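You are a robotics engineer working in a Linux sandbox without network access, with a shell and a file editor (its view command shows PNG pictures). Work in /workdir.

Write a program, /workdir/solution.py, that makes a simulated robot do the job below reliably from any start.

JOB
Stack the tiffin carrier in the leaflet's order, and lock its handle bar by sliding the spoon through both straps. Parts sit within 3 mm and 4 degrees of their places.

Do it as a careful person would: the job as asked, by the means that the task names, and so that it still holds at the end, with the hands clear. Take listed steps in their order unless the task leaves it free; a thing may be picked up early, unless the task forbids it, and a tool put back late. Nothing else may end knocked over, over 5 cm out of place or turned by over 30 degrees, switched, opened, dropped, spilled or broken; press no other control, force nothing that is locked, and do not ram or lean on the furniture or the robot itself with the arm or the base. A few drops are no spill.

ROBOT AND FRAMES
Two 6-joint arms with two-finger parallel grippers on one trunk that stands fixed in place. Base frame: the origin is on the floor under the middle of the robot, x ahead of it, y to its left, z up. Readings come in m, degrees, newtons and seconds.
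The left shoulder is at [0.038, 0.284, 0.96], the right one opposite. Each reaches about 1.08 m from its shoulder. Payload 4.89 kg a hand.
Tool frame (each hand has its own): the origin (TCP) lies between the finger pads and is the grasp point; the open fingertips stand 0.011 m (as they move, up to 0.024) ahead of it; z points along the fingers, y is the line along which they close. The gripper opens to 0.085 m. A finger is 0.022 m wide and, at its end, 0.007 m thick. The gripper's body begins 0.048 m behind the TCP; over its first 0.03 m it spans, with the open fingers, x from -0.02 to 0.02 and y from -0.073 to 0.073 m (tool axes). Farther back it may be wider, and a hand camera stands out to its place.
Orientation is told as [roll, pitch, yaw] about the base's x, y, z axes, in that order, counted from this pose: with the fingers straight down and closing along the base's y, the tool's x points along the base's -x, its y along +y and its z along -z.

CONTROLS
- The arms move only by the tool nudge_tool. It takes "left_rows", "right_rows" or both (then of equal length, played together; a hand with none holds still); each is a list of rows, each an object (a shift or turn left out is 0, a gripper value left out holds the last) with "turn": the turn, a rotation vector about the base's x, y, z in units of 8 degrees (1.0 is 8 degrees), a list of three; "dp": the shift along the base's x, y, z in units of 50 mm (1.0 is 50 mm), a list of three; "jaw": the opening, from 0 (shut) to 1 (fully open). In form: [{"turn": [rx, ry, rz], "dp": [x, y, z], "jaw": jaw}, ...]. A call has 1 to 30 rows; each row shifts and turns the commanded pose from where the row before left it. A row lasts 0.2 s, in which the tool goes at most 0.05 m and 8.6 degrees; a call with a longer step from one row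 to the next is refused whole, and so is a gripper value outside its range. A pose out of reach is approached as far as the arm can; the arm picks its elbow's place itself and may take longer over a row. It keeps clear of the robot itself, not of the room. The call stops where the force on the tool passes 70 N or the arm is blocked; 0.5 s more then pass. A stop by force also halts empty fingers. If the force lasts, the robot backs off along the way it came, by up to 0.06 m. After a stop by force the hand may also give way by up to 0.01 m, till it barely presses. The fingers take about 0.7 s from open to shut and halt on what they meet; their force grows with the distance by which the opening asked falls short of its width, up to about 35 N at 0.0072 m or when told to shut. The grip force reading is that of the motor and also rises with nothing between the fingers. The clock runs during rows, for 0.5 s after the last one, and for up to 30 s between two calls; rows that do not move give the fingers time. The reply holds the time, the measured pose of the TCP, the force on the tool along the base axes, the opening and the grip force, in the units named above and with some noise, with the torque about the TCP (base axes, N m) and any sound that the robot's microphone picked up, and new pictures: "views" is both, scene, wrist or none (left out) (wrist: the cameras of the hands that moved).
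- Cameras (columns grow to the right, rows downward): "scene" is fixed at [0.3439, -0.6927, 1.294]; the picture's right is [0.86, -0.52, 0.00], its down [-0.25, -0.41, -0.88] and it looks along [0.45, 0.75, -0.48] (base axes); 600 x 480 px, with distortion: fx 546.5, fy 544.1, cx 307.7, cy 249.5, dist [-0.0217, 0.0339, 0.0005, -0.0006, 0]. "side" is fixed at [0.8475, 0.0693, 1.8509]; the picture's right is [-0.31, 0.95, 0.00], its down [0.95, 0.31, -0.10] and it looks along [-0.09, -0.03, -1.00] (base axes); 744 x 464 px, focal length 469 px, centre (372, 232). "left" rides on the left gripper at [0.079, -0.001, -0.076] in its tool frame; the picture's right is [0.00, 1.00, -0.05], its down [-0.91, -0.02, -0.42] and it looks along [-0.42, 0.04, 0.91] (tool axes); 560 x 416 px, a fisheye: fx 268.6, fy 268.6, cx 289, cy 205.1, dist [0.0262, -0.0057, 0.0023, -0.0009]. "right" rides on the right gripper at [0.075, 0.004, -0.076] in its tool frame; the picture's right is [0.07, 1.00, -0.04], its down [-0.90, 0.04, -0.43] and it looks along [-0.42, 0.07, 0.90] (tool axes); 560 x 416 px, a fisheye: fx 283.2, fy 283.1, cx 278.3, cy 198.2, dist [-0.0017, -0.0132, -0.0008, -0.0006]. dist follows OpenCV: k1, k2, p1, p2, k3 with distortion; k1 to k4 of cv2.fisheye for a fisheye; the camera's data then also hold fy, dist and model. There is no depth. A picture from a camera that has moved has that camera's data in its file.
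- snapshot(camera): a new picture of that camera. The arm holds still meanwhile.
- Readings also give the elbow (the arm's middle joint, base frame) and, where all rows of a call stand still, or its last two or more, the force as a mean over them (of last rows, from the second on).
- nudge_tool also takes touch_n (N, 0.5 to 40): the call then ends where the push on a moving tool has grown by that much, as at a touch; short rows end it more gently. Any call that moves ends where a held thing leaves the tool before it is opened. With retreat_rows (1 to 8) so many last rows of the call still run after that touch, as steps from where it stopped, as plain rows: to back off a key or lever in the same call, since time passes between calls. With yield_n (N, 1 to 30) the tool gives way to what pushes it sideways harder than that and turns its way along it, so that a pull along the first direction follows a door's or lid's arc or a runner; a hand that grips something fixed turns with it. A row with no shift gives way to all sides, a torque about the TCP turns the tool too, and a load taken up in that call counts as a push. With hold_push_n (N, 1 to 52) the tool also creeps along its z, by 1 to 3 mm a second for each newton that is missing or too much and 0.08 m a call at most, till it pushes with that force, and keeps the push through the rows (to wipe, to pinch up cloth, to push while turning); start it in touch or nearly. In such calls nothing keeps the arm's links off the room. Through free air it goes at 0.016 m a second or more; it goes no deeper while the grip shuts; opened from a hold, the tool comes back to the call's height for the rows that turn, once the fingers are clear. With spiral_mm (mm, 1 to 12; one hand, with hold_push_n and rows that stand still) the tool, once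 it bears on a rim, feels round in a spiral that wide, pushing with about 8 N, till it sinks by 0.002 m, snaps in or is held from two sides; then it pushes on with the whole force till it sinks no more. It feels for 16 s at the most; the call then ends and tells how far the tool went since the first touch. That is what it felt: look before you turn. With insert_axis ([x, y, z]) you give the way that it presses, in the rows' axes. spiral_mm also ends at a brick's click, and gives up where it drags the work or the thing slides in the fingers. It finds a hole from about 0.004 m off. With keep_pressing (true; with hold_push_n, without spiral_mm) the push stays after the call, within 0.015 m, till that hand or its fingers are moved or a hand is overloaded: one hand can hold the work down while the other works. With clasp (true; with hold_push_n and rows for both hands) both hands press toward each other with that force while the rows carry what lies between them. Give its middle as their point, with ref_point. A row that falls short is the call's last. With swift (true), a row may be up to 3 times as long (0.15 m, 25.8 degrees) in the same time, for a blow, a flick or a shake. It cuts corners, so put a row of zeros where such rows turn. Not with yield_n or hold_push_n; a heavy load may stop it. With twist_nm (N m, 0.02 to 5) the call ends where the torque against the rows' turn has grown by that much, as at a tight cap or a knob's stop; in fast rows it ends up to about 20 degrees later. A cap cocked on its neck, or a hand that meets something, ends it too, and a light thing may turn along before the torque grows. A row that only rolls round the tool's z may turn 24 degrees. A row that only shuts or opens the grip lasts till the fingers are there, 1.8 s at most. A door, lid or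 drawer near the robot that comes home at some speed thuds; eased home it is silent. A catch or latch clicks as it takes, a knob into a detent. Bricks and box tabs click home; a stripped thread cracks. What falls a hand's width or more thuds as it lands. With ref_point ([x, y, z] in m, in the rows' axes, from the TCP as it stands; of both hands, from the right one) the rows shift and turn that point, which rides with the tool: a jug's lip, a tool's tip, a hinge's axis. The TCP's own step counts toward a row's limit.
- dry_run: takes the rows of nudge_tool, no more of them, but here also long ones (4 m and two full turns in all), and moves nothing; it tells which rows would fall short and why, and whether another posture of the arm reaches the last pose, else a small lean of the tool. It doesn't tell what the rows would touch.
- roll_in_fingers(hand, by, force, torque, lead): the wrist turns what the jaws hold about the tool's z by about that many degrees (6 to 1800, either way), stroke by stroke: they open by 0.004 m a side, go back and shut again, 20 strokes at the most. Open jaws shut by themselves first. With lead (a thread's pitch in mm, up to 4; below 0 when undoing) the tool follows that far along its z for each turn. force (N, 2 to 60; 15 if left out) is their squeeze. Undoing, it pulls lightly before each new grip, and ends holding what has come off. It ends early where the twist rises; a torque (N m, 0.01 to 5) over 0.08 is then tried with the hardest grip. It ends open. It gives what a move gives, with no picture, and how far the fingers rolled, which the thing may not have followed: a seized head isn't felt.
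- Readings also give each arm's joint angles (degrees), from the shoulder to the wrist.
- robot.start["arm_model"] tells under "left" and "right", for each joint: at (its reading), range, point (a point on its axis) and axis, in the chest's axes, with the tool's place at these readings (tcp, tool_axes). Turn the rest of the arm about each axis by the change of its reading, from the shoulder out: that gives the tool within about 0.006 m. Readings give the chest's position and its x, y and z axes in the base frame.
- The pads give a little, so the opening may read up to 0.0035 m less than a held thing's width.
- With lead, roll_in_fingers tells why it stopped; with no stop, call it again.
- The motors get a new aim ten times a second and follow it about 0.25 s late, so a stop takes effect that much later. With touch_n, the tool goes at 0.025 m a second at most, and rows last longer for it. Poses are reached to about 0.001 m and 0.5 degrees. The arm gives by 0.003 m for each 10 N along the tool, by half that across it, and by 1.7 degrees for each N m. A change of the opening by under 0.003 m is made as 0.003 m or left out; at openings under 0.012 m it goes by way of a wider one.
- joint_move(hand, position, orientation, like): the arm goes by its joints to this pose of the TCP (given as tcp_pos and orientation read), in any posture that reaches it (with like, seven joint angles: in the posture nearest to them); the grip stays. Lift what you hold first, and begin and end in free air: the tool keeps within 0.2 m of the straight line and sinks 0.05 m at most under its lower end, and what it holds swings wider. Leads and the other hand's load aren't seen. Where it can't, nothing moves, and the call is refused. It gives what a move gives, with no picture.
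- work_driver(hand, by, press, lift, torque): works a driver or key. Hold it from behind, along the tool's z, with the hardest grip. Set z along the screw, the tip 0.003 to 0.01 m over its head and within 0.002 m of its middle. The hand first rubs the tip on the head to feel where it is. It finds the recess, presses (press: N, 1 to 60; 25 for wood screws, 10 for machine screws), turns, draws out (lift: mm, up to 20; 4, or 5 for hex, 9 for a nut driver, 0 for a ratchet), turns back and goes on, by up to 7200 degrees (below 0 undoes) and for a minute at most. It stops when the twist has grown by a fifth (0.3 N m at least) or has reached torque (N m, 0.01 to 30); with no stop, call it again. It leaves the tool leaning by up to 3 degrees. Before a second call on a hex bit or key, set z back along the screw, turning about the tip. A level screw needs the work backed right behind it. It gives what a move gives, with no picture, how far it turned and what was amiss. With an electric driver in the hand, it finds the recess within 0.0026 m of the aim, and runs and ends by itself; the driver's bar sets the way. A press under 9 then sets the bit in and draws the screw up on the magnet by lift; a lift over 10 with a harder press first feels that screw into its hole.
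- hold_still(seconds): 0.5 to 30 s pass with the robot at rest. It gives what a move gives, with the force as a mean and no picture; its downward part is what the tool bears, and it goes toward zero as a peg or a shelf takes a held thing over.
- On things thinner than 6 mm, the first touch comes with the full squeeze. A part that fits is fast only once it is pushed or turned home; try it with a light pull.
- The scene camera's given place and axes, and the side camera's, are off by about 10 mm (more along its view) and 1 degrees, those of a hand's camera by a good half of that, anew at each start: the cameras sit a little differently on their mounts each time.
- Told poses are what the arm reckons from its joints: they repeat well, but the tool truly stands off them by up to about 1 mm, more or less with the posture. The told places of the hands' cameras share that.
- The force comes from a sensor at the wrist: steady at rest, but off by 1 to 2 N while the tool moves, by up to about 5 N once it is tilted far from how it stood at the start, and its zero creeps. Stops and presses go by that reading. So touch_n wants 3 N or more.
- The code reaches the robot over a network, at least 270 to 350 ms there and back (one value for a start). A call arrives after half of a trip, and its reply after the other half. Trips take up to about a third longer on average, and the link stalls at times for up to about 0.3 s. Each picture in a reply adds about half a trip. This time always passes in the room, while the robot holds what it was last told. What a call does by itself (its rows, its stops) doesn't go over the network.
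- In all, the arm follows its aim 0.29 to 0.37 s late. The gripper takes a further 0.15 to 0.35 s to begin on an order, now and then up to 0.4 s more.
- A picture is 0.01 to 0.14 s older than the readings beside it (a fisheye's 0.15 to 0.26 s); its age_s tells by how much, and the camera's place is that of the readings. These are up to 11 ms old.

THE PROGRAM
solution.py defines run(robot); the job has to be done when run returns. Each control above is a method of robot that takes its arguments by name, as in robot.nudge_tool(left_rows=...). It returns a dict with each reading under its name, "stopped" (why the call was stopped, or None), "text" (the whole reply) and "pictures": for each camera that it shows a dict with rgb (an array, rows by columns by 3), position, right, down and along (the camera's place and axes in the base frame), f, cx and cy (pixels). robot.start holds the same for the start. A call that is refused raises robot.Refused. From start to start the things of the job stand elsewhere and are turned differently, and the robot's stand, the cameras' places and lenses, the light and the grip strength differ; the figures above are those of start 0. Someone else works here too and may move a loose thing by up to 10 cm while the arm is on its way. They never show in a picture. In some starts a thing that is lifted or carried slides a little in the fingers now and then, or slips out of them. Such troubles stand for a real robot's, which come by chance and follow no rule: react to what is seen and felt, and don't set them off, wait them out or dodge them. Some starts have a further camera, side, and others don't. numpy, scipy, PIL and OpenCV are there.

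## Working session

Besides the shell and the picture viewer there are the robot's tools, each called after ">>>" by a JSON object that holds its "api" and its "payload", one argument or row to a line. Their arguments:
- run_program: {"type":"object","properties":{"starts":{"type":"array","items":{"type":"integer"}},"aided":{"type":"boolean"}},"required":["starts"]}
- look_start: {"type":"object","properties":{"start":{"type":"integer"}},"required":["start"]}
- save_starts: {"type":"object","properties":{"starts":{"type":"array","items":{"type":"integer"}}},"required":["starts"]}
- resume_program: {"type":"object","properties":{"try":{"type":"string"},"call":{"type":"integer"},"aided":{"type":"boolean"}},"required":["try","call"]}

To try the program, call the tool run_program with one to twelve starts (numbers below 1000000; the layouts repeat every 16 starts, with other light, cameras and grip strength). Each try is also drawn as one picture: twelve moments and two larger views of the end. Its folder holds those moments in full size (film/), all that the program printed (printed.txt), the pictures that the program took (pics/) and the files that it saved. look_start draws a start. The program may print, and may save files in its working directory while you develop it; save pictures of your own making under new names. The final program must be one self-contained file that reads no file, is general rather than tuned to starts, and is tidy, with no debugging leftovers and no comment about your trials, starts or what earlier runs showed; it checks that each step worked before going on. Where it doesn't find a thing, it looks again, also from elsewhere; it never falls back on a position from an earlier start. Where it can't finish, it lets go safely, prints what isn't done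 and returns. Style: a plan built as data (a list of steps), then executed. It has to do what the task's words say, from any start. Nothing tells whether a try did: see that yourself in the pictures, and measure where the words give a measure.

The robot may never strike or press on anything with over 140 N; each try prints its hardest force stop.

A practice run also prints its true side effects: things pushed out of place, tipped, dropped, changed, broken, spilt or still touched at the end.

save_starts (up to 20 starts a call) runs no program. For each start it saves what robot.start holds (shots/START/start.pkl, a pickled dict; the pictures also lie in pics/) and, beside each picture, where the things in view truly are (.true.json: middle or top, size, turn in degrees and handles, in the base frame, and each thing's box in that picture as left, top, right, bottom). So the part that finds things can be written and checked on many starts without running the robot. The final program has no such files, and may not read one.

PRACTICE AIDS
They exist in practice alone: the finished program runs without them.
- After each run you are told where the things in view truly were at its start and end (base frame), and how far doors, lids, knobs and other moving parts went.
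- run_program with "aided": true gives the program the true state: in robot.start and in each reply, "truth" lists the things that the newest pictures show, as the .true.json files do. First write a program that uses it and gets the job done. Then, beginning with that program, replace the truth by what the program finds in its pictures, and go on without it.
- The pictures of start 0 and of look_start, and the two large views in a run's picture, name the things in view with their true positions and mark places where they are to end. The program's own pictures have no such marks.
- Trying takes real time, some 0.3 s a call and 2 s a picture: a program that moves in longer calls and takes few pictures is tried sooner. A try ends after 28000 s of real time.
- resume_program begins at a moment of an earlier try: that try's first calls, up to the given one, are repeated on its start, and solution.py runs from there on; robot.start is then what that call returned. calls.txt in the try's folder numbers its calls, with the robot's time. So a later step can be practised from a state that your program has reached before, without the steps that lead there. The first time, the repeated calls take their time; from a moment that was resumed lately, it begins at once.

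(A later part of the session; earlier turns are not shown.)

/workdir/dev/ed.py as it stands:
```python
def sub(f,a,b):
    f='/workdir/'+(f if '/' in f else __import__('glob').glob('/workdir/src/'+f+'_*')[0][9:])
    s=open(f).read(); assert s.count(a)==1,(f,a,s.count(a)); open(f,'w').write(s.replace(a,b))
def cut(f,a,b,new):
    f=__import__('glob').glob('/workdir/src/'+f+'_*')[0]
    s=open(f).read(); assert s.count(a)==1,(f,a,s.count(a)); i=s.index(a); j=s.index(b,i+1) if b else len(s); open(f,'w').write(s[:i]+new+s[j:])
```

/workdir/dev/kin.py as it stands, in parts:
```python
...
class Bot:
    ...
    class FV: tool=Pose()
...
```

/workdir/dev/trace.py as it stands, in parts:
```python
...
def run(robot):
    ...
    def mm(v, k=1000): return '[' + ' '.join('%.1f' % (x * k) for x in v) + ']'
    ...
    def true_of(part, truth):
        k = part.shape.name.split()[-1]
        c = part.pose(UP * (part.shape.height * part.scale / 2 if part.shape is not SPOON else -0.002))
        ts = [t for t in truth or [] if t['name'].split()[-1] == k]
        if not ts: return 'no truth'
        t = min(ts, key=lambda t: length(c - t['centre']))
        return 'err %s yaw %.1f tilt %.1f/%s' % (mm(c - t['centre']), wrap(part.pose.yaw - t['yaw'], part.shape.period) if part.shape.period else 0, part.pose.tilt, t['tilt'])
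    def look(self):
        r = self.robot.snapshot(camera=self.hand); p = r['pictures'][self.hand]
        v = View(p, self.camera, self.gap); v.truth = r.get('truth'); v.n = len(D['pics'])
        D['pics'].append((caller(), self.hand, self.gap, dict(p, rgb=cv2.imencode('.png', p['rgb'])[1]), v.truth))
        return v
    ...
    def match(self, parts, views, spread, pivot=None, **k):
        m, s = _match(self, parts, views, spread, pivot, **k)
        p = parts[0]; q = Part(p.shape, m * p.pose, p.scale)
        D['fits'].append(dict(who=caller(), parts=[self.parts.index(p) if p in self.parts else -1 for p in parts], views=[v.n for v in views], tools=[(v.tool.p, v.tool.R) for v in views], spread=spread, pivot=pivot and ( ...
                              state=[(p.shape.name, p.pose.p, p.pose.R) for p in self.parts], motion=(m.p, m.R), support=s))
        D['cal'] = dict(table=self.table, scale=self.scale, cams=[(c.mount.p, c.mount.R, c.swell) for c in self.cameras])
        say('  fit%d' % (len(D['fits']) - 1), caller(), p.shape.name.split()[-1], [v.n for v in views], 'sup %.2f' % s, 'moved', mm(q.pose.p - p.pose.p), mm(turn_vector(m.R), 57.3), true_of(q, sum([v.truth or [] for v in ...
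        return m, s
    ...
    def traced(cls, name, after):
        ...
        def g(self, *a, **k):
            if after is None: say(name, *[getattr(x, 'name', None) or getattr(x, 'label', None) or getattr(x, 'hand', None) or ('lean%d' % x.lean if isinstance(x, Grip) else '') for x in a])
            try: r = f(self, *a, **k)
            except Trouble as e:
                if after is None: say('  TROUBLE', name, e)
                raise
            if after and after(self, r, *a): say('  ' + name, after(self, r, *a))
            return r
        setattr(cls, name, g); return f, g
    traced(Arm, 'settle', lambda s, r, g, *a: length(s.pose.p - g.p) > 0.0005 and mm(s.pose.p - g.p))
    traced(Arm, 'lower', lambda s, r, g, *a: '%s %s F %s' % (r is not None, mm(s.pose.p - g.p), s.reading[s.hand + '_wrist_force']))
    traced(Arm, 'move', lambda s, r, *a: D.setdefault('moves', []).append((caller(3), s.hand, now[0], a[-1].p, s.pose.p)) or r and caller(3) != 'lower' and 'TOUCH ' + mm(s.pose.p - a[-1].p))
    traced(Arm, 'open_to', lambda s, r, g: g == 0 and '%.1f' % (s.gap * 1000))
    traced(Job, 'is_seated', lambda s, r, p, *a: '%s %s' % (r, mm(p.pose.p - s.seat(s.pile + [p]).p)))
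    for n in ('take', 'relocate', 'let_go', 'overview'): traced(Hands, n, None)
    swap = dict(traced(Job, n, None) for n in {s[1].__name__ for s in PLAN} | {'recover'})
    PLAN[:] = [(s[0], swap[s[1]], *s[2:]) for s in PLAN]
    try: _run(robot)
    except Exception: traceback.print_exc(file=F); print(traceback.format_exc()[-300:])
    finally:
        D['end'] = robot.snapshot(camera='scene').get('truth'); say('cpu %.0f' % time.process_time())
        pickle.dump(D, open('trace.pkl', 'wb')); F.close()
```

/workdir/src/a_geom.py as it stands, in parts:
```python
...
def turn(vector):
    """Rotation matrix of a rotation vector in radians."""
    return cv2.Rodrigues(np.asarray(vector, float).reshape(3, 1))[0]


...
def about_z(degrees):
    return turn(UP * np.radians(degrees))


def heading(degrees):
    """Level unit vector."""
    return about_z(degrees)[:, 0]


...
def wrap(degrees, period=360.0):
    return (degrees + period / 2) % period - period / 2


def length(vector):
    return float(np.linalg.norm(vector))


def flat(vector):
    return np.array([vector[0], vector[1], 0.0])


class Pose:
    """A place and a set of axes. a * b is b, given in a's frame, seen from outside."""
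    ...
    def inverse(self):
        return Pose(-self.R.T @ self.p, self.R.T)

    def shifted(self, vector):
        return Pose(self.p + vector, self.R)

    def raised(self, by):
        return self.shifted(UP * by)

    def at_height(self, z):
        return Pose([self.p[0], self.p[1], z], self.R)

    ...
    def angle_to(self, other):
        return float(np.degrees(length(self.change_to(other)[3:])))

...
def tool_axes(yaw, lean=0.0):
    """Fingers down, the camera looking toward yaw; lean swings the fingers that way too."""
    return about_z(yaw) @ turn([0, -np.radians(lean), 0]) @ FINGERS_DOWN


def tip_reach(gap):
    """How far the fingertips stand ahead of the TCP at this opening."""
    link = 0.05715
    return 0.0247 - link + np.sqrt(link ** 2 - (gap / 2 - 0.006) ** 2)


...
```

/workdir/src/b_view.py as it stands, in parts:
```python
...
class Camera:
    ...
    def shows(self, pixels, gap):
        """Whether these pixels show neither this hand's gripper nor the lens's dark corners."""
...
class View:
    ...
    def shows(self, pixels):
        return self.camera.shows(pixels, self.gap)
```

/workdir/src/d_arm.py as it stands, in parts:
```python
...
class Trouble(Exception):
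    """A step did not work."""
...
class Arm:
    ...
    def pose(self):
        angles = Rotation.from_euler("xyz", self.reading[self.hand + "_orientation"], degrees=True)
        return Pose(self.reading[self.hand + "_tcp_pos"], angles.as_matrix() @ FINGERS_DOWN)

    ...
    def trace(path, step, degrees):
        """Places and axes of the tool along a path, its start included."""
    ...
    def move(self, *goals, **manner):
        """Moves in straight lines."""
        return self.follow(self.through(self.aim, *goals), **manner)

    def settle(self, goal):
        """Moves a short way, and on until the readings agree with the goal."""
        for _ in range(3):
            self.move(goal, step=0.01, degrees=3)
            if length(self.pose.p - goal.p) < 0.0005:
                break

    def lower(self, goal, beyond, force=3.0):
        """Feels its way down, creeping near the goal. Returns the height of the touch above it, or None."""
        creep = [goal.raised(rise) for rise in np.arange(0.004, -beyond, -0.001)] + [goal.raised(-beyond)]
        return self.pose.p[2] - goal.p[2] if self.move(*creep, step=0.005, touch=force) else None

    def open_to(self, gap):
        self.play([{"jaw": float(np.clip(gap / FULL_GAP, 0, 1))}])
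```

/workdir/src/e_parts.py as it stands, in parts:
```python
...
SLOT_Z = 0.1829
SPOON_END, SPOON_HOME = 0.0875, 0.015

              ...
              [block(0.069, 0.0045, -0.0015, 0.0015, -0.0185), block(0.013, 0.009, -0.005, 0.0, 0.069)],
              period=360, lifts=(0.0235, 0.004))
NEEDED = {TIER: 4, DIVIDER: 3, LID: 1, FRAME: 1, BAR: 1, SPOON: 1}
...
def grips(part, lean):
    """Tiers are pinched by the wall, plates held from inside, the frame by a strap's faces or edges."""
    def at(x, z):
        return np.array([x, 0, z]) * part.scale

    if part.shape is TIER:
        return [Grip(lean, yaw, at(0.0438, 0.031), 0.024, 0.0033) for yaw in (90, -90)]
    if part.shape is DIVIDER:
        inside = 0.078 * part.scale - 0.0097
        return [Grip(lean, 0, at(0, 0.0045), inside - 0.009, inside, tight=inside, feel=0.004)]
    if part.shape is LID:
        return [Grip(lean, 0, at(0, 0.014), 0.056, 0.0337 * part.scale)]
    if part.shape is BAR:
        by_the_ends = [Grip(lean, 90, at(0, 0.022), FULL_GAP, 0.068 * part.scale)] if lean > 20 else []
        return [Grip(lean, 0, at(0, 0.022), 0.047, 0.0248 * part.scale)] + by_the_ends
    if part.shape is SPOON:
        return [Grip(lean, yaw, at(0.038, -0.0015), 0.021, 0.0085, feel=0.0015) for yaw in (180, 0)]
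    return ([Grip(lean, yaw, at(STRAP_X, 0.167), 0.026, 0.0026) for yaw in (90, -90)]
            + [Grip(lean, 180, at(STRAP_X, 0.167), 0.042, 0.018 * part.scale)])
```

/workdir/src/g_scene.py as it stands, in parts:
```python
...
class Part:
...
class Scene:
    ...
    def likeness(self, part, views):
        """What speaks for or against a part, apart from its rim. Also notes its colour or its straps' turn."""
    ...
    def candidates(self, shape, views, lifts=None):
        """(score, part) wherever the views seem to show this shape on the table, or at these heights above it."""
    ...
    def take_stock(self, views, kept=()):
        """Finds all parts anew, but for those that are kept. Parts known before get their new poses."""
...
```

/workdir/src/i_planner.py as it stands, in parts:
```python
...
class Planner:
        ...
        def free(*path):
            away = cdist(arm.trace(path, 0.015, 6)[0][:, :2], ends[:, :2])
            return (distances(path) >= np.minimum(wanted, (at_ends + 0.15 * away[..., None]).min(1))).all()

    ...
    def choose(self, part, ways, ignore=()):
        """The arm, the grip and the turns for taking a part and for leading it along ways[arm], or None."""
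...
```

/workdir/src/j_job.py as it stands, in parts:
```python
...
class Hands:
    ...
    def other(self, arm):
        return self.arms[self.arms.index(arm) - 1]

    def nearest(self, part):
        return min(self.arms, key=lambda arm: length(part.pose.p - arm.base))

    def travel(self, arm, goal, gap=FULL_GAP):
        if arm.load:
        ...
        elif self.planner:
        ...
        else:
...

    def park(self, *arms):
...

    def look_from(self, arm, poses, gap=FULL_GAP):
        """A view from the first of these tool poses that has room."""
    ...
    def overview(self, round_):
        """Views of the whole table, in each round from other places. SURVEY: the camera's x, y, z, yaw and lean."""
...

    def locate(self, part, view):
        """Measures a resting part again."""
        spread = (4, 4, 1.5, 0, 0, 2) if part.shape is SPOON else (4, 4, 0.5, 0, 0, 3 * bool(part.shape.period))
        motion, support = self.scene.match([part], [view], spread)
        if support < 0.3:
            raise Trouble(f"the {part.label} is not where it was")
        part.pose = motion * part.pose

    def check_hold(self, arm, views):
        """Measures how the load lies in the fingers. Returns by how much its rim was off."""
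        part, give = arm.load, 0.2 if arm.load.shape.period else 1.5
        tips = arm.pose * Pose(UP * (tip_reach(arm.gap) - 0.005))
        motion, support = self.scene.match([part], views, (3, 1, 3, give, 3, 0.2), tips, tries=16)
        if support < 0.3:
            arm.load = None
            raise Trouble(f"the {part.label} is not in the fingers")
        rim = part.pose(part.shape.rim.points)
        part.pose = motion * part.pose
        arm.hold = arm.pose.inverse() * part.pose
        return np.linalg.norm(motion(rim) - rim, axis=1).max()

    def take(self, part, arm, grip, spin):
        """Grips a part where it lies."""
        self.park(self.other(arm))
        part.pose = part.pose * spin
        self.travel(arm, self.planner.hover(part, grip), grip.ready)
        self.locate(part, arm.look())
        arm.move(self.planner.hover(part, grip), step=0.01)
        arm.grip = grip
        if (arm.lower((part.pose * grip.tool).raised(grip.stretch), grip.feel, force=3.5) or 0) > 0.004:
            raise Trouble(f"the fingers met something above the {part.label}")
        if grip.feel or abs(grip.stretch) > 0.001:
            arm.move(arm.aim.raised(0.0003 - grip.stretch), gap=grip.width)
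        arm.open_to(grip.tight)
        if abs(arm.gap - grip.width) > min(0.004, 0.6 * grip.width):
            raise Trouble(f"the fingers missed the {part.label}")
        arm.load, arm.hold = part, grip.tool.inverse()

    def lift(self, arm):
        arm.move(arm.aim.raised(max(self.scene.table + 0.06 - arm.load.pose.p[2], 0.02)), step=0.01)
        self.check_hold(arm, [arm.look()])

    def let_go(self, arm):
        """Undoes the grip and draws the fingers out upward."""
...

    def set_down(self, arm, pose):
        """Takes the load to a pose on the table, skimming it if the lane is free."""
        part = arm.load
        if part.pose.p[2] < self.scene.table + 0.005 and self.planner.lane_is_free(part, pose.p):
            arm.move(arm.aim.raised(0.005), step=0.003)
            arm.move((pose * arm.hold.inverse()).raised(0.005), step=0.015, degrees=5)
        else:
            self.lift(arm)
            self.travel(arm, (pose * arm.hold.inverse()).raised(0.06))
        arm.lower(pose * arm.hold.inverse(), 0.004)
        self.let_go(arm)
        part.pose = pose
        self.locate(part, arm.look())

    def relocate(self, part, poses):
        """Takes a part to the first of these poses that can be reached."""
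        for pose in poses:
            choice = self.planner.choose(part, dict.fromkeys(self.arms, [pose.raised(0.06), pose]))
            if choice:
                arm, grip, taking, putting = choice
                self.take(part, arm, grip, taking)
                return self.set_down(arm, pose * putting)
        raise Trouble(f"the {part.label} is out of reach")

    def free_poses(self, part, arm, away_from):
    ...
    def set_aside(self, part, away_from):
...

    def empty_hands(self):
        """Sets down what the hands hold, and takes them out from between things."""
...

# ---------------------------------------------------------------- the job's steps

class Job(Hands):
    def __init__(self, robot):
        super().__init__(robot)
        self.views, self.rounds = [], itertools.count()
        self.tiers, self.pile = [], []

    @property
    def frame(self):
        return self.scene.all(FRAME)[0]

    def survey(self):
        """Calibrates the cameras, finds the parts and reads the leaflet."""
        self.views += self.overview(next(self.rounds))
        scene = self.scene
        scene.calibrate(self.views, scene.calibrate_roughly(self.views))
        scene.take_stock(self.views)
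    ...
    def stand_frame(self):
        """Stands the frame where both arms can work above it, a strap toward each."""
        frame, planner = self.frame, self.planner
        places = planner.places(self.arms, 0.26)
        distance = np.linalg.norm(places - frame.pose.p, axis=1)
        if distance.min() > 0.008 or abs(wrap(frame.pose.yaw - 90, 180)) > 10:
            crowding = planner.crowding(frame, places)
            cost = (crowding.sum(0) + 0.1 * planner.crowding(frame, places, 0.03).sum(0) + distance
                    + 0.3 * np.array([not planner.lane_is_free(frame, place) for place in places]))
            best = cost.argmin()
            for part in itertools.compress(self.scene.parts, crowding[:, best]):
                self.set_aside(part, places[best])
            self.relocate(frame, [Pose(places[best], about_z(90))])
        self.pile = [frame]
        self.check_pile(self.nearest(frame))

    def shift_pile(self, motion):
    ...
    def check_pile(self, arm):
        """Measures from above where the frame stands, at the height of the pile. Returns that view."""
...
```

```bash
cd /workdir/dev && cp -r ../src ../src_014 && python - <<'E'
from ed import *
cut('d','    def lower(self','    def open_to','''    def lower(self, goal, beyond, force=3.0, creep=0.004):
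        """Feels its way down, creeping near the goal. Returns how far above it that ends.

        The sensor errs in motion, so an early touch counts only when it comes again.
        """
        for _ in range(2):
            rises = np.arange(min(creep, self.aim.p[2] - goal.p[2]), -beyond, -0.001)
            self.move(*map(goal.raised, [*rises, -beyond]), step=0.005, touch=force)
            height = self.pose.p[2] - goal.p[2]
            if height < 0.0025:
                break
        return height

''')
sub('e','at(0.038, -0.0015)','at(0.0405, -0.0015)')
sub('e','lifts=(0.0235, 0.004)','lifts=(0.024, 0.004)')
cut('j','    def locate(self','    def take(self','''    def locate(self, part, view):
        """Measures a resting part again."""
        spread = (4, 4, 0.4 * (part.shape is SPOON), 0, 0, 3 * bool(part.shape.period))
        motion, support = self.scene.match([part], [view], spread)
        if support < 0.4:
            raise Trouble(f"the {part.label} is not where it was")
        part.pose = motion * part.pose

    def check_hold(self, arm, view):
        """Measures how the load lies in the fingers. From the other hand, only what the pads leave free."""
        part, own = arm.load, view.camera is arm.camera
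        spread = (3, own, 3, own * (0.2 if part.shape.period else 1.5), 3, own * 0.2)
        tips = arm.pose * Pose(UP * (tip_reach(arm.gap) - 0.005))
        motion, support = self.scene.match([part], [view], spread, tips, tries=24)
        if support < 0.35:
            raise Trouble(f"the {part.label} does not lie in the fingers as it should")
        part.pose = motion * part.pose
        arm.hold = arm.pose.inverse() * part.pose

''')
sub('j','if (arm.lower((part.pose * grip.tool).raised(grip.stretch), grip.feel, force=3.5) or 0) > 0.004:','if arm.lower((part.pose * grip.tool).raised(grip.stretch), grip.feel, force=3.5) > 0.004:')
sub('j','''0.02)), step=0.01)
        self.check_hold(arm, [arm.look()])
''','''0.02)), step=0.01)
''')
sub('j','''        part.pose = pose
        self.locate(part, arm.look())
''','''        part.pose = pose
''')
sub('j','''                return self.set_down(arm, pose * putting)
''','''                self.set_down(arm, pose * putting)
                return self.locate(part, arm.look())
''')
sub('j','''self.tiers, self.pile = [], []
''','''self.tiers, self.pile, self.current = [], [], None
''')
sub('j','''# ---------------------------------------------------------------- the job's steps
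''','''# ---------------------------------------------------------------- the job's steps

SEAT_SEARCH = (0.0, 0.0, 0.0013, -0.0013, 0.0023, -0.0023)
SLOT_SEARCH = (0.0, 0.002, -0.002, 0.0038, -0.0038)
SPOON_GATE, SPOON_PASSES = 0.17, ((0.144, 0.132), (0.045, 0.033))

''')
cut('j','''        self.check_pile(self.nearest(frame))
''',None,'''        self.follow_pile(self.view_pile(self.nearest(frame)))

    def shift_pile(self, motion):
        for part in self.pile:
            part.pose = motion * part.pose

    def seat(self, part):
        """Where a part belongs that comes next on the pile."""
        if part.shape is SPOON:
            return self.spoon_pose(self.spoon_arm(), SPOON_HOME)
        return self.frame.pose.raised(self.scene.scale * sum(ABOVE_LAST[each.shape] for each in [*self.pile[1:], part]))

    def is_at_pile(self, part):
        return length(flat(part.pose.p - self.frame.pose.p)) < 0.07 and part.pose.p[2] > self.pile[-1].pose.p[2]

    def view_pile(self, arm):
        self.park(self.other(arm))
        top = self.frame.pose.p + UP * (STRAP_TOP * self.scene.scale + 0.06)
        return self.look_from(arm, [Pose(top - heading(0) * back, tool_axes(0, lean))
                                    for back, lean in ((0.025, 0), (0.05, 0), (0.08, 10), (0.11, 20), (0.16, 30))])

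    def follow_pile(self, view):
        """Measures where the frame stands."""
        motion, support = self.scene.match([self.frame], [view], (2.5, 2.5, 0, 0, 0, 1))
        if support < 0.42:
            raise Trouble("the frame is not where it was")
        self.shift_pile(motion)

    def way_in(self, part):
        """Poses of a part outside the straps, above its seat and in it."""
        seat = self.seat(part)
        front = 0.085 * min(seat.R[:, 1], -seat.R[:, 1], key=lambda way: way[0])
        over_straps = self.frame.pose.raised(STRAP_TOP * self.scene.scale + 0.01)
        if part.shape is TIER:
            above = seat.at_height(max(seat.p[2] + 0.02, self.scene.table + 0.06))
            return [above.shifted(front), above, seat]
        if part.shape is BAR:
            return [over_straps.shifted(front), over_straps, seat]
        return [over_straps, seat.raised(0.014), seat]

    def fetch(self, part, ways):
        """Grips a part so that it can follow ways[arm]; if need be it is first brought nearer."""
        ignore = self.pile[1:][-1:]
        choice = self.planner.choose(part, ways, ignore)
        if not choice and not self.is_at_pile(part):
            self.set_aside(part, self.frame.pose.p)
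            choice = self.planner.choose(part, ways, ignore)
        if not choice:
            raise Trouble(f"no grip brings the {part.label} to its place")
        arm, grip, taking, putting = choice
        self.take(part, arm, grip, taking)
        return arm, putting

    def insert(self, arm, spin):
        """Leads the load into its seat. If it meets something, it goes back, is measured again and comes a little aside."""
        part, aside = arm.load, 0.0

        def tool(stage):
            return self.way_in(part)[stage] * Pose([aside, 0, 0]) * spin * arm.hold.inverse()

        def pressed_home():
            for force in SEATING_FORCES[part.shape]:
                height = arm.lower(tool(2), 0.004 + force / 1500, force, creep=0.024 if part.shape is BAR else 0.004)
                if not 0.0025 < height < 0.006:
                    break
            return height < 0.003

        self.travel(arm, tool(0))
        for aside in SEAT_SEARCH:
            view = arm.look()
            self.check_hold(arm, view)
            self.follow_pile(view)
            arm.settle(tool(0))
            if not arm.move(tool(1), step=0.005, touch=3.5):
                if part.shape is not BAR:
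                    self.check_hold(arm, arm.look())
                arm.settle(tool(1))
                if pressed_home():
                    return
                arm.move(tool(1), step=0.005)
            arm.move(tool(0), step=0.01)
        raise Trouble(f"the {part.label} does not go into its seat")

    def is_seated(self, part, arm):
        """Measures a part that lies on the pile."""
        view = self.view_pile(arm)
        self.follow_pile(view)
        seat = part.pose = self.seat(part)
        motion, support = self.scene.match([part], [view], (2, 2, 1.5, 1.5, 1.5, bool(part.shape.period)), tries=24)
        part.pose = motion * seat
        off = part.pose.p - seat.p
        if support < 0.4 or off[2] < -0.003:
            raise Trouble(f"the {part.label} is not in its seat")
        return length(flat(off)) < 0.0026 and off[2] < 0.0025 and part.pose.angle_to(seat) < 3.2

    def stack(self, shape):
        """Puts the next part of this shape on the pile."""
        loose = self.tiers if shape is TIER else sorted(
            self.scene.all(shape), key=lambda part: length(flat(part.pose.p - self.frame.pose.p)))
        part = self.current = next(part for part in loose if part not in self.pile)
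        arm, tries = self.nearest(self.frame), itertools.count()
        while not (self.is_at_pile(part) and self.is_seated(part, arm)):
            if next(tries) == 3:
                raise Trouble(f"the {part.label} does not sit straight")
            arm, spin = self.fetch(part, dict.fromkeys(self.arms, self.way_in(part)))
            self.lift(arm)
            self.check_hold(arm, arm.look())
            self.insert(arm, spin)
            self.let_go(arm)
            part.pose = self.seat(part)
        part.pose = Pose(part.pose.p, about_z(part.pose.yaw)).at_height(self.seat(part).p[2])
        self.pile.append(part)

    def spoon_arm(self):
        """The arm on the side of the spoon's bowl."""
        return self.arms[int(self.spoon.pose.R[1, 0] < 0)]

    def spoon_pose(self, arm, out, rises=(0.0, 0.0)):
        """The spoon in line with both slots, its bowl toward an arm and its middle that far from the frame's.

        rises: how far above its middle it passes the near slot and the far one.
        """
        frame = self.frame.pose
        if frame.R[1, 0] * arm.side < 0:
            frame = frame * Pose(R=about_z(180))
        slope = turn([0, (rises[1] - rises[0]) / (2 * STRAP_X), 0])
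        return frame * Pose(UP * (SLOT_Z * self.scene.scale + np.mean(rises)), slope) * Pose([out * self.scene.scale, 0, 0])

    def measure_spoon(self):
        """Looks from above how far the middle of the spoon, which lies in the straps, is from the frame's."""
        spoon, arm = self.spoon, self.spoon_arm()
        view = self.view_pile(arm)
        self.follow_pile(view)
        middle = self.spoon_pose(arm, 0.0).raised(-SPOON_PLAY)
        spoon.pose = middle * Pose([0.03, 0, 0])
        motion, support = self.scene.match([spoon], [view], (15, 1, 0, 0, 0, 0.5), middle, tries=40)
        if support < 0.55:
            raise Trouble("the spoon does not lie in the straps")
        spoon.pose = motion * spoon.pose
        return middle.inverse()(spoon.pose.p)[0] / spoon.scale

    def watch(self, helper):
        """A view from the front, set to the height of the lid and the bar, and whether these have stayed in place."""
        view = helper.look()
        motion, support = self.scene.match(self.pile[-2:], [view], (4, 0, 1, 0, 0, 0), self.frame.pose, tries=16)
        if support < 0.3:
            raise Trouble("the carrier is not where it was")
        self.shift_pile(Pose(flat(motion.p)))
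        view.tool = view.tool.raised(-motion.p[2])
        return view, length(flat(motion.p)) < 0.0025

    def slide_spoon(self, arm):
        """Slides the held spoon in while the other hand watches. A tip that pushes the carrier tries another height."""
        helper, rises = self.other(arm), np.zeros(2)

        def tool(out):
            return self.spoon_pose(arm, out, rises) * arm.hold.inverse()

        def passes(before, after):
            arm.move(tool(before), step=0.004, touch=5.0)
            self.watch(helper)
            arm.settle(tool(before))
            touched = arm.move(tool(after), step=0.002, touch=5.0)
            if self.watch(helper)[1] and not touched:
                return True
            arm.move(arm.aim.shifted(tool(before).p - tool(after).p), step=0.001)
            self.watch(helper)
            return False

        for _ in range(2):
            self.check_hold(arm, self.watch(helper)[0])
            arm.settle(tool(SPOON_GATE))
        for slot, stops in enumerate(SPOON_PASSES):
            for rise in rises[slot] + SLOT_SEARCH:
                rises[slot:] = rise
                if passes(*stops):
                    break
            else:
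                raise Trouble("the spoon does not find the slot")

    def thread_spoon(self):
        """Takes the spoon and leaves it with its tip through both slots."""
        spoon = self.current = self.spoon
        inside, through = self.is_at_pile(spoon), SPOON_PASSES[-1][-1]
        if inside and self.measure_spoon() < through + 0.0035:
            return
        arm = self.spoon_arm() if inside else self.nearest(spoon)
        helper = self.other(arm)
        self.follow_pile(self.view_pile(arm))
        gate, target = self.spoon_pose(arm, SPOON_GATE), self.spoon_pose(arm, through)
        self.fetch(spoon, {arm: [gate, target.shifted(target.R[:, 0] * 0.005)]})
        if inside:
            arm.move(gate * arm.hold.inverse(), step=0.004)
        else:
            self.lift(arm)
            self.travel(arm, gate * arm.hold.inverse())
        yaw = target.yaw - 80 * arm.side
        axes = tool_axes(yaw, 33)
        self.travel(helper, Pose(target.p - 0.22 * heading(yaw) + 0.155 * UP - axes @ helper.camera.mount.p, axes), 0.0)
        try:
            self.slide_spoon(arm)
        except Trouble:
            if arm.load:
                arm.move(arm.aim.shifted(flat(gate.p - spoon.pose.p)), step=0.003)
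            raise
        self.let_go(arm)
        if self.measure_spoon() > through + 0.0035:
            raise Trouble("the spoon's tip is not through the far strap")

    def push_spoon_home(self):
        """Pushes on the spoon's end with shut fingers until it lies as the leaflet shows."""
        if not self.is_at_pile(self.spoon):
            self.thread_spoon()
        arm, tries = self.spoon_arm(), itertools.count()
        while abs(off := self.measure_spoon() - SPOON_HOME) > 0.0013:
            if next(tries) == 4:
                raise Trouble("the spoon does not come to its place")
            end = np.sign(off) * (SPOON_END * self.spoon.scale + 0.011)
            start, finish = (self.spoon_pose(arm, SPOON_HOME + out) * Pose([end, 0, tip_reach(0) - 0.01], tool_axes(180))
                             for out in (off + np.sign(off) * 0.006, 0))
            self.travel(arm, start.raised(0.04), 0.0)
            if arm.lower(start, 0.0) < 0.003:
                arm.settle(start)
                arm.move(finish, step=0.002, touch=3.5)
                arm.move(start, step=0.01)
            arm.move(start.raised(0.05), step=0.01)

    def withdraw(self):
        self.park(*self.arms)

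    def find_pile(self, views):
        """Looks for the pile's top part, and takes the place at which the frame's straps show best."""
        scene, top = self.scene, self.pile[-1]
        tops = [top] + [part for _, part in scene.candidates(top.shape, views, [top.pose.p[2] - scene.table])]
        frames = [Part(FRAME, part.pose.at_height(scene.table), scene.scale) for part in tops]
        found = max(frames, key=lambda frame: scene.likeness(frame, views)).pose
        turned = about_z(wrap(found.yaw - self.frame.pose.yaw, 180))
        self.shift_pile(Pose(found.p, turned) * Pose(-self.frame.pose.p))

    def recover(self):
        """Empties the hands and looks where everything is now. The part in work may have stayed on the pile."""
        if not self.planner:
            return
        self.empty_hands()
        views = self.overview(next(self.rounds))
        if self.pile:
            self.find_pile(views)
        try:
            self.scene.take_stock(views, self.pile)
        except Trouble:
            if not self.current:
                raise
            self.scene.take_stock(views, self.pile + [self.current])
            self.current.pose = self.seat(self.current)
        else:
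            if len(self.pile) == 1:
                self.stand_frame()


PLAN = [
    ("find the parts and read the leaflet", Job.survey),
    ("clear the spoon off the other parts", Job.free_spoon),
    ("stand the frame within reach", Job.stand_frame),
    ("stack the first tier", Job.stack, TIER),
    ("stack the first divider plate", Job.stack, DIVIDER),
    ("stack the second tier", Job.stack, TIER),
    ("stack the second divider plate", Job.stack, DIVIDER),
    ("stack the third tier", Job.stack, TIER),
    ("stack the third divider plate", Job.stack, DIVIDER),
    ("stack the fourth tier", Job.stack, TIER),
    ("put on the lid", Job.stack, LID),
    ("put the handle bar over the straps", Job.stack, BAR),
    ("slide the spoon through both straps", Job.thread_spoon),
    ("push the spoon home", Job.push_spoon_home),
    ("take the hands clear", Job.withdraw),
]
ATTEMPTS = 5


def run(robot):
    job = Job(robot)

    def works(name, action, *arguments):
        try:
            action(job, *arguments)
            return True
        except (Trouble, robot.Refused) as trouble:
            print(f"Could not {name}: {trouble}.")
            return False

    for number, step in enumerate(PLAN):
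        if not any((attempt == 0 or works("look everything over again", Job.recover)) and works(*step)
                   for attempt in range(ATTEMPTS)):
            works("empty the hands", Job.empty_hands)
            works(*PLAN[-1])
            print("Not done: " + "; ".join(name for name, *_ in PLAN[number:]) + ".")
            return
    print("The tiffin carrier is stacked and locked.")
''')
sub('j','''        return self.scene.all(FRAME)[0]

    def survey''','''        return self.scene.all(FRAME)[0]

    @property
    def spoon(self):
        return self.scene.all(SPOON)[0]

    def survey''')
sub('e','SPOON_END, SPOON_HOME = 0.0875, 0.015','SPOON_END, SPOON_HOME, SPOON_PLAY = 0.0875, 0.015, 0.002')
sub('dev/trace.py',"'%s %s F %s' % (r is not None, mm(s.pose.p - g.p), s.reading[s.hand + '_wrist_force'])","'%s %s F %s' % (bool(s.reading['stopped']), mm(s.pose.p - g.p), s.reading[s.hand + '_wrist_force'])")
sub('dev/trace.py',"s.seat(s.pile + [p])","s.seat(p)")
sub('dev/trace.py',"    for n in ('take'","    traced(Job, 'measure_spoon', lambda s, r: '%.1f' % (r * 1000))\n    traced(Job, 'watch', lambda s, r, h: '%s F %s spoon %s' % (r[1], s.other(h).reading[s.other(h).hand + '_wrist_force'], true_of(s.spoon, r[0].truth)))\n    for n in ('take'")
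E
cat kin.py | head -70; cat k.sh
```

```text
"kinematic dry test of the planner: perception replaced by truth"
from load import *
import time
class Bot:
    class Refused(Exception): pass
    def __init__(s,start):
        s.start=start; s.r=dict(start); s.t=0; s.calls=0
        s.P={h:Pose(start[h+'_tcp_pos'],Rotation.from_euler('xyz',start[h+'_orientation'],degrees=True).as_matrix()@FINGERS_DOWN) for h in HANDS}
    def snapshot(s,camera): return s.start
    def nudge_tool(s,**k):
        h='left' if 'left_rows' in k else 'right'; s.r=dict(s.r,stopped=None); a=s.job.arms[HANDS.index(h)]; s.t+=0.85; s.calls+=1
        for r in k[h+'_rows']:
            s.t+=0.2
            s.P[h]=s.P[h].nudged(np.r_[np.array(r.get('dp',[0,0,0]))*.05,np.radians(r.get('turn',[0,0,0]))*8])
            if 'jaw' in r: s.r[h+'_finger_gap']=max(r['jaw']*.085,s.w)
            sp=a.body(s.P[h].p[None],s.P[h].R[None],np.zeros((0,4)))[2][0]
            if sp<-0.003: s.ev.append('REACH%.3f'%sp)
        s.r[h+'_tcp_pos']=s.P[h].p; s.r[h+'_orientation']=Rotation.from_matrix(s.P[h].R@FINGERS_DOWN).as_euler('xyz',degrees=True)
        return s.r
KIND={'tier':TIER,'plate':DIVIDER,'lid':LID,'frame':FRAME,'bar':BAR,'spoon':SPOON}
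def trial(n,jitter=None):
    d=pickle.load(open(sorted(glob.glob(f'/workdir/runs/*_start{n}/data.pkl'))[0],'rb')); T=d['truth']
    b=Bot(d['start']); b.w=0; b.ev=[]; J=b.job=Job(b); S=J.scene
    fr=[t for t in T if 'frame' in t['name']][0]; S.table=fr['foot_top_z'][0]; S.scale=fr['size'][2]/.1953
    for t in T:
        k=t['name'].split()[-1]
        if k in KIND: S.parts.append(Part(KIND[k],Pose([*t['centre'][:2],S.table+(0.0235 if k=='spoon' else 0)],about_z(t['yaw'] if KIND[k].period else 0)),S.scale)); S.parts[-1].label=t['name']
        if k=='leaflet':
            L=Leaflet.__new__(Leaflet); L.scale=t['size'][0]/.421; L.pose=Pose([*t['centre'][:2],S.table],about_z(t['yaw']))*Pose([0,-t['size'][1]/2,0],turn([np.radians(60.4),0,0]))
    J.tiers=sorted(S.all(TIER),key=lambda p:'tlgc'.index(p.label[0]))
    J.planner=Planner(J.arms,S,L)
    if jitter is not None:
        g=np.random.default_rng(jitter*100+n); g.shuffle(J.tiers)
        for p in S.parts*2:
            old=p.pose; p.pose=Pose(old.p+flat(g.normal(size=3))*0.025,about_z(g.uniform(0,360) if p.shape.period else 0))
            if J.planner.crowding(p,p.pose.p[None],0.008).any() or not 0.63<p.pose.p[0]<(0.93 if p.shape is FRAME else 0.97): p.pose=old
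        J.planner=Planner(J.arms,S,L)
    S.match=lambda *a,**k:(Pose(),1.0)
    class FV: tool=Pose()
    for a in J.arms: a.look=lambda:FV()
    take=J.take
    def tk(part,arm,grip,spin):
        b.w=grip.width if not grip.tight else 0; b.ev.append('%s%s%s'%(part.shape.name[0],arm.hand[0].upper(),grip.lean or '')+('e' if part.shape is FRAME and grip.width>0.01 else '')); take(part,arm,grip,spin); b.w=0
    J.take=tk
    lift=J.lift
    def lf(arm): b.ev[-1]+='^'; lift(arm)
    J.lift=lf
    t0=time.time(); J.park(*J.arms)
    for name,f,*a in PLAN[1:]:
        try:
            if f is Job.push_spoon_home:
                c=[0]; 
                def loc(p,v):
                    c[0]+=1
                    if c[0]>1: p.pose=J.spoon_pose(J.arms[int(p.pose.R[1,0]<0)],SPOON_HOME)
                J.locate=loc
            f(J,*a)
        except Trouble as e: b.ev.append('FAIL %s: %s'%(name,e)); break
    print(n-32,J.frame.pose.p[:2],' '.join(b.ev),'| %d calls %.0f s cpu %.0f'%(b.calls,b.t,time.time()-t0),flush=True)
    return J
if __name__=='__main__':
    for j in eval(sys.argv[2]) if len(sys.argv)>2 else [None]:
        for n in eval(sys.argv[1]): trial(n+32,j)
cd /workdir/dev; export OMP_NUM_THREADS=1 OPENBLAS_NUM_THREADS=1; (timeout 570 python kin.py 'range(0,8)' $1 > /tmp/k1 2>&1 &  timeout 570 python kin.py 'range(8,16)' $1 > /tmp/k2 2>&1; wait); cut -c1-250 /tmp/k1 /tmp/k2
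```

```bash
cd /workdir/dev && python - <<'E'
from ed import *
sub('dev/kin.py',"class FV: tool=Pose()","class FV: tool=Pose(); camera=None\n    outs=iter([0.033,0.033,0.015]); ms=J.measure_spoon\n    J.measure_spoon=lambda:(ms(),next(outs))[1]")
s=open('kin.py').read(); i=s.index("            if f is Job.push_spoon_home"); j=s.index("            f(J,*a)"); open('kin.py','w').write(s[:i]+s[j:])
E
sh k.sh; cd ..; cat src/*.py dev/trace.py > solution.py
```

```text
0 [0.75 0.07] fL tL^ dL^ tR^ dL^ tR^ dL^ tL^ lR8^ hL^ sR^ | 176 calls 444 s cpu 10
1 [0.77 0.04] tR fL tR^ dR^ tL^ dL^ tL^ dL^ tR^ lR^ hL^ sR^ | 184 calls 460 s cpu 12
2 [0.74 0.09] fLe tR^ dL^ tL^ dR^ tL^ dL^ tR^ lR^ hL^ sR^ | 177 calls 449 s cpu 11
3 [0.717 0.094] tL^ dL^ tR^ dR^ tL^ dL^ tL^ lR8^ hL24^ sR^ | 165 calls 422 s cpu 13
4 [0.72 0.11] fL^ tR^ dL^ tL^ dL^ tL^ dR8^ tL^ lR^ hL^ sR^ | 176 calls 450 s cpu 12
5 [ 0.78 -0.04] fL8e tR^ dR^ tR^ dL^ tL^ dL^ tL^ lR^ hL^ sR^ | 175 calls 448 s cpu 10
6 [ 0.69 -0.01] fLe^ tR^ dR8 dR^ tL^ dL^ tR^ dL^ tL^ lR^ hL^ sR^ | 190 calls 482 s cpu 18
7 [ 0.724 -0.031] tL^ dL^ tL^ dR^ tR^ dL^ tR^ lR^ hL^ sR^ | 167 calls 433 s cpu 11
8 [0.75 0.07] tL fL tR^ dR^ tL^ dL^ tR^ dL^ tL^ lR16^ hL^ sR^ | 186 calls 472 s cpu 18
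9 [0.79 0.01] fL tL^ dR^ tL^ dL^ tL^ dL^ tR^ lR^ hL^ sR^ | 174 calls 437 s cpu 10
10 [0.79 0.01] fL16 tR^ dR^ tL^ dL^ tL^ dL^ tR^ lR^ hL^ sR^ | 175 calls 448 s cpu 12
11 [0.8 0. ] fRe tR^ dL^ tL^ dR^ tL^ dL8^ tR^ lR^ hL^ sR^ | 178 calls 458 s cpu 10
12 [ 0.74 -0.09] fR tL^ dR^ tR^ dL^ tR^ dL^ tL^ lR^ hL^ sR^ | 177 calls 454 s cpu 10
13 [0.75 0.06] sR^ fLe tL^ dL^ tR^ dR16^ dR^ tL^ dL^ tR^ lR^ hL^ sR^ | 198 calls 501 s cpu 13
14 [0.74 0.05] fL tR^ dR8 dL^ tL^ dL^ tL^ dL^ tR^ lR^ hL^ sR^ | 185 calls 460 s cpu 11
15 [0.8 0. ] fRe tR^ dL8 dL^ tR^ dL^ tR^ dR^ tL^ lR^ hL^ sR^ | 189 calls 475 s cpu 11
```

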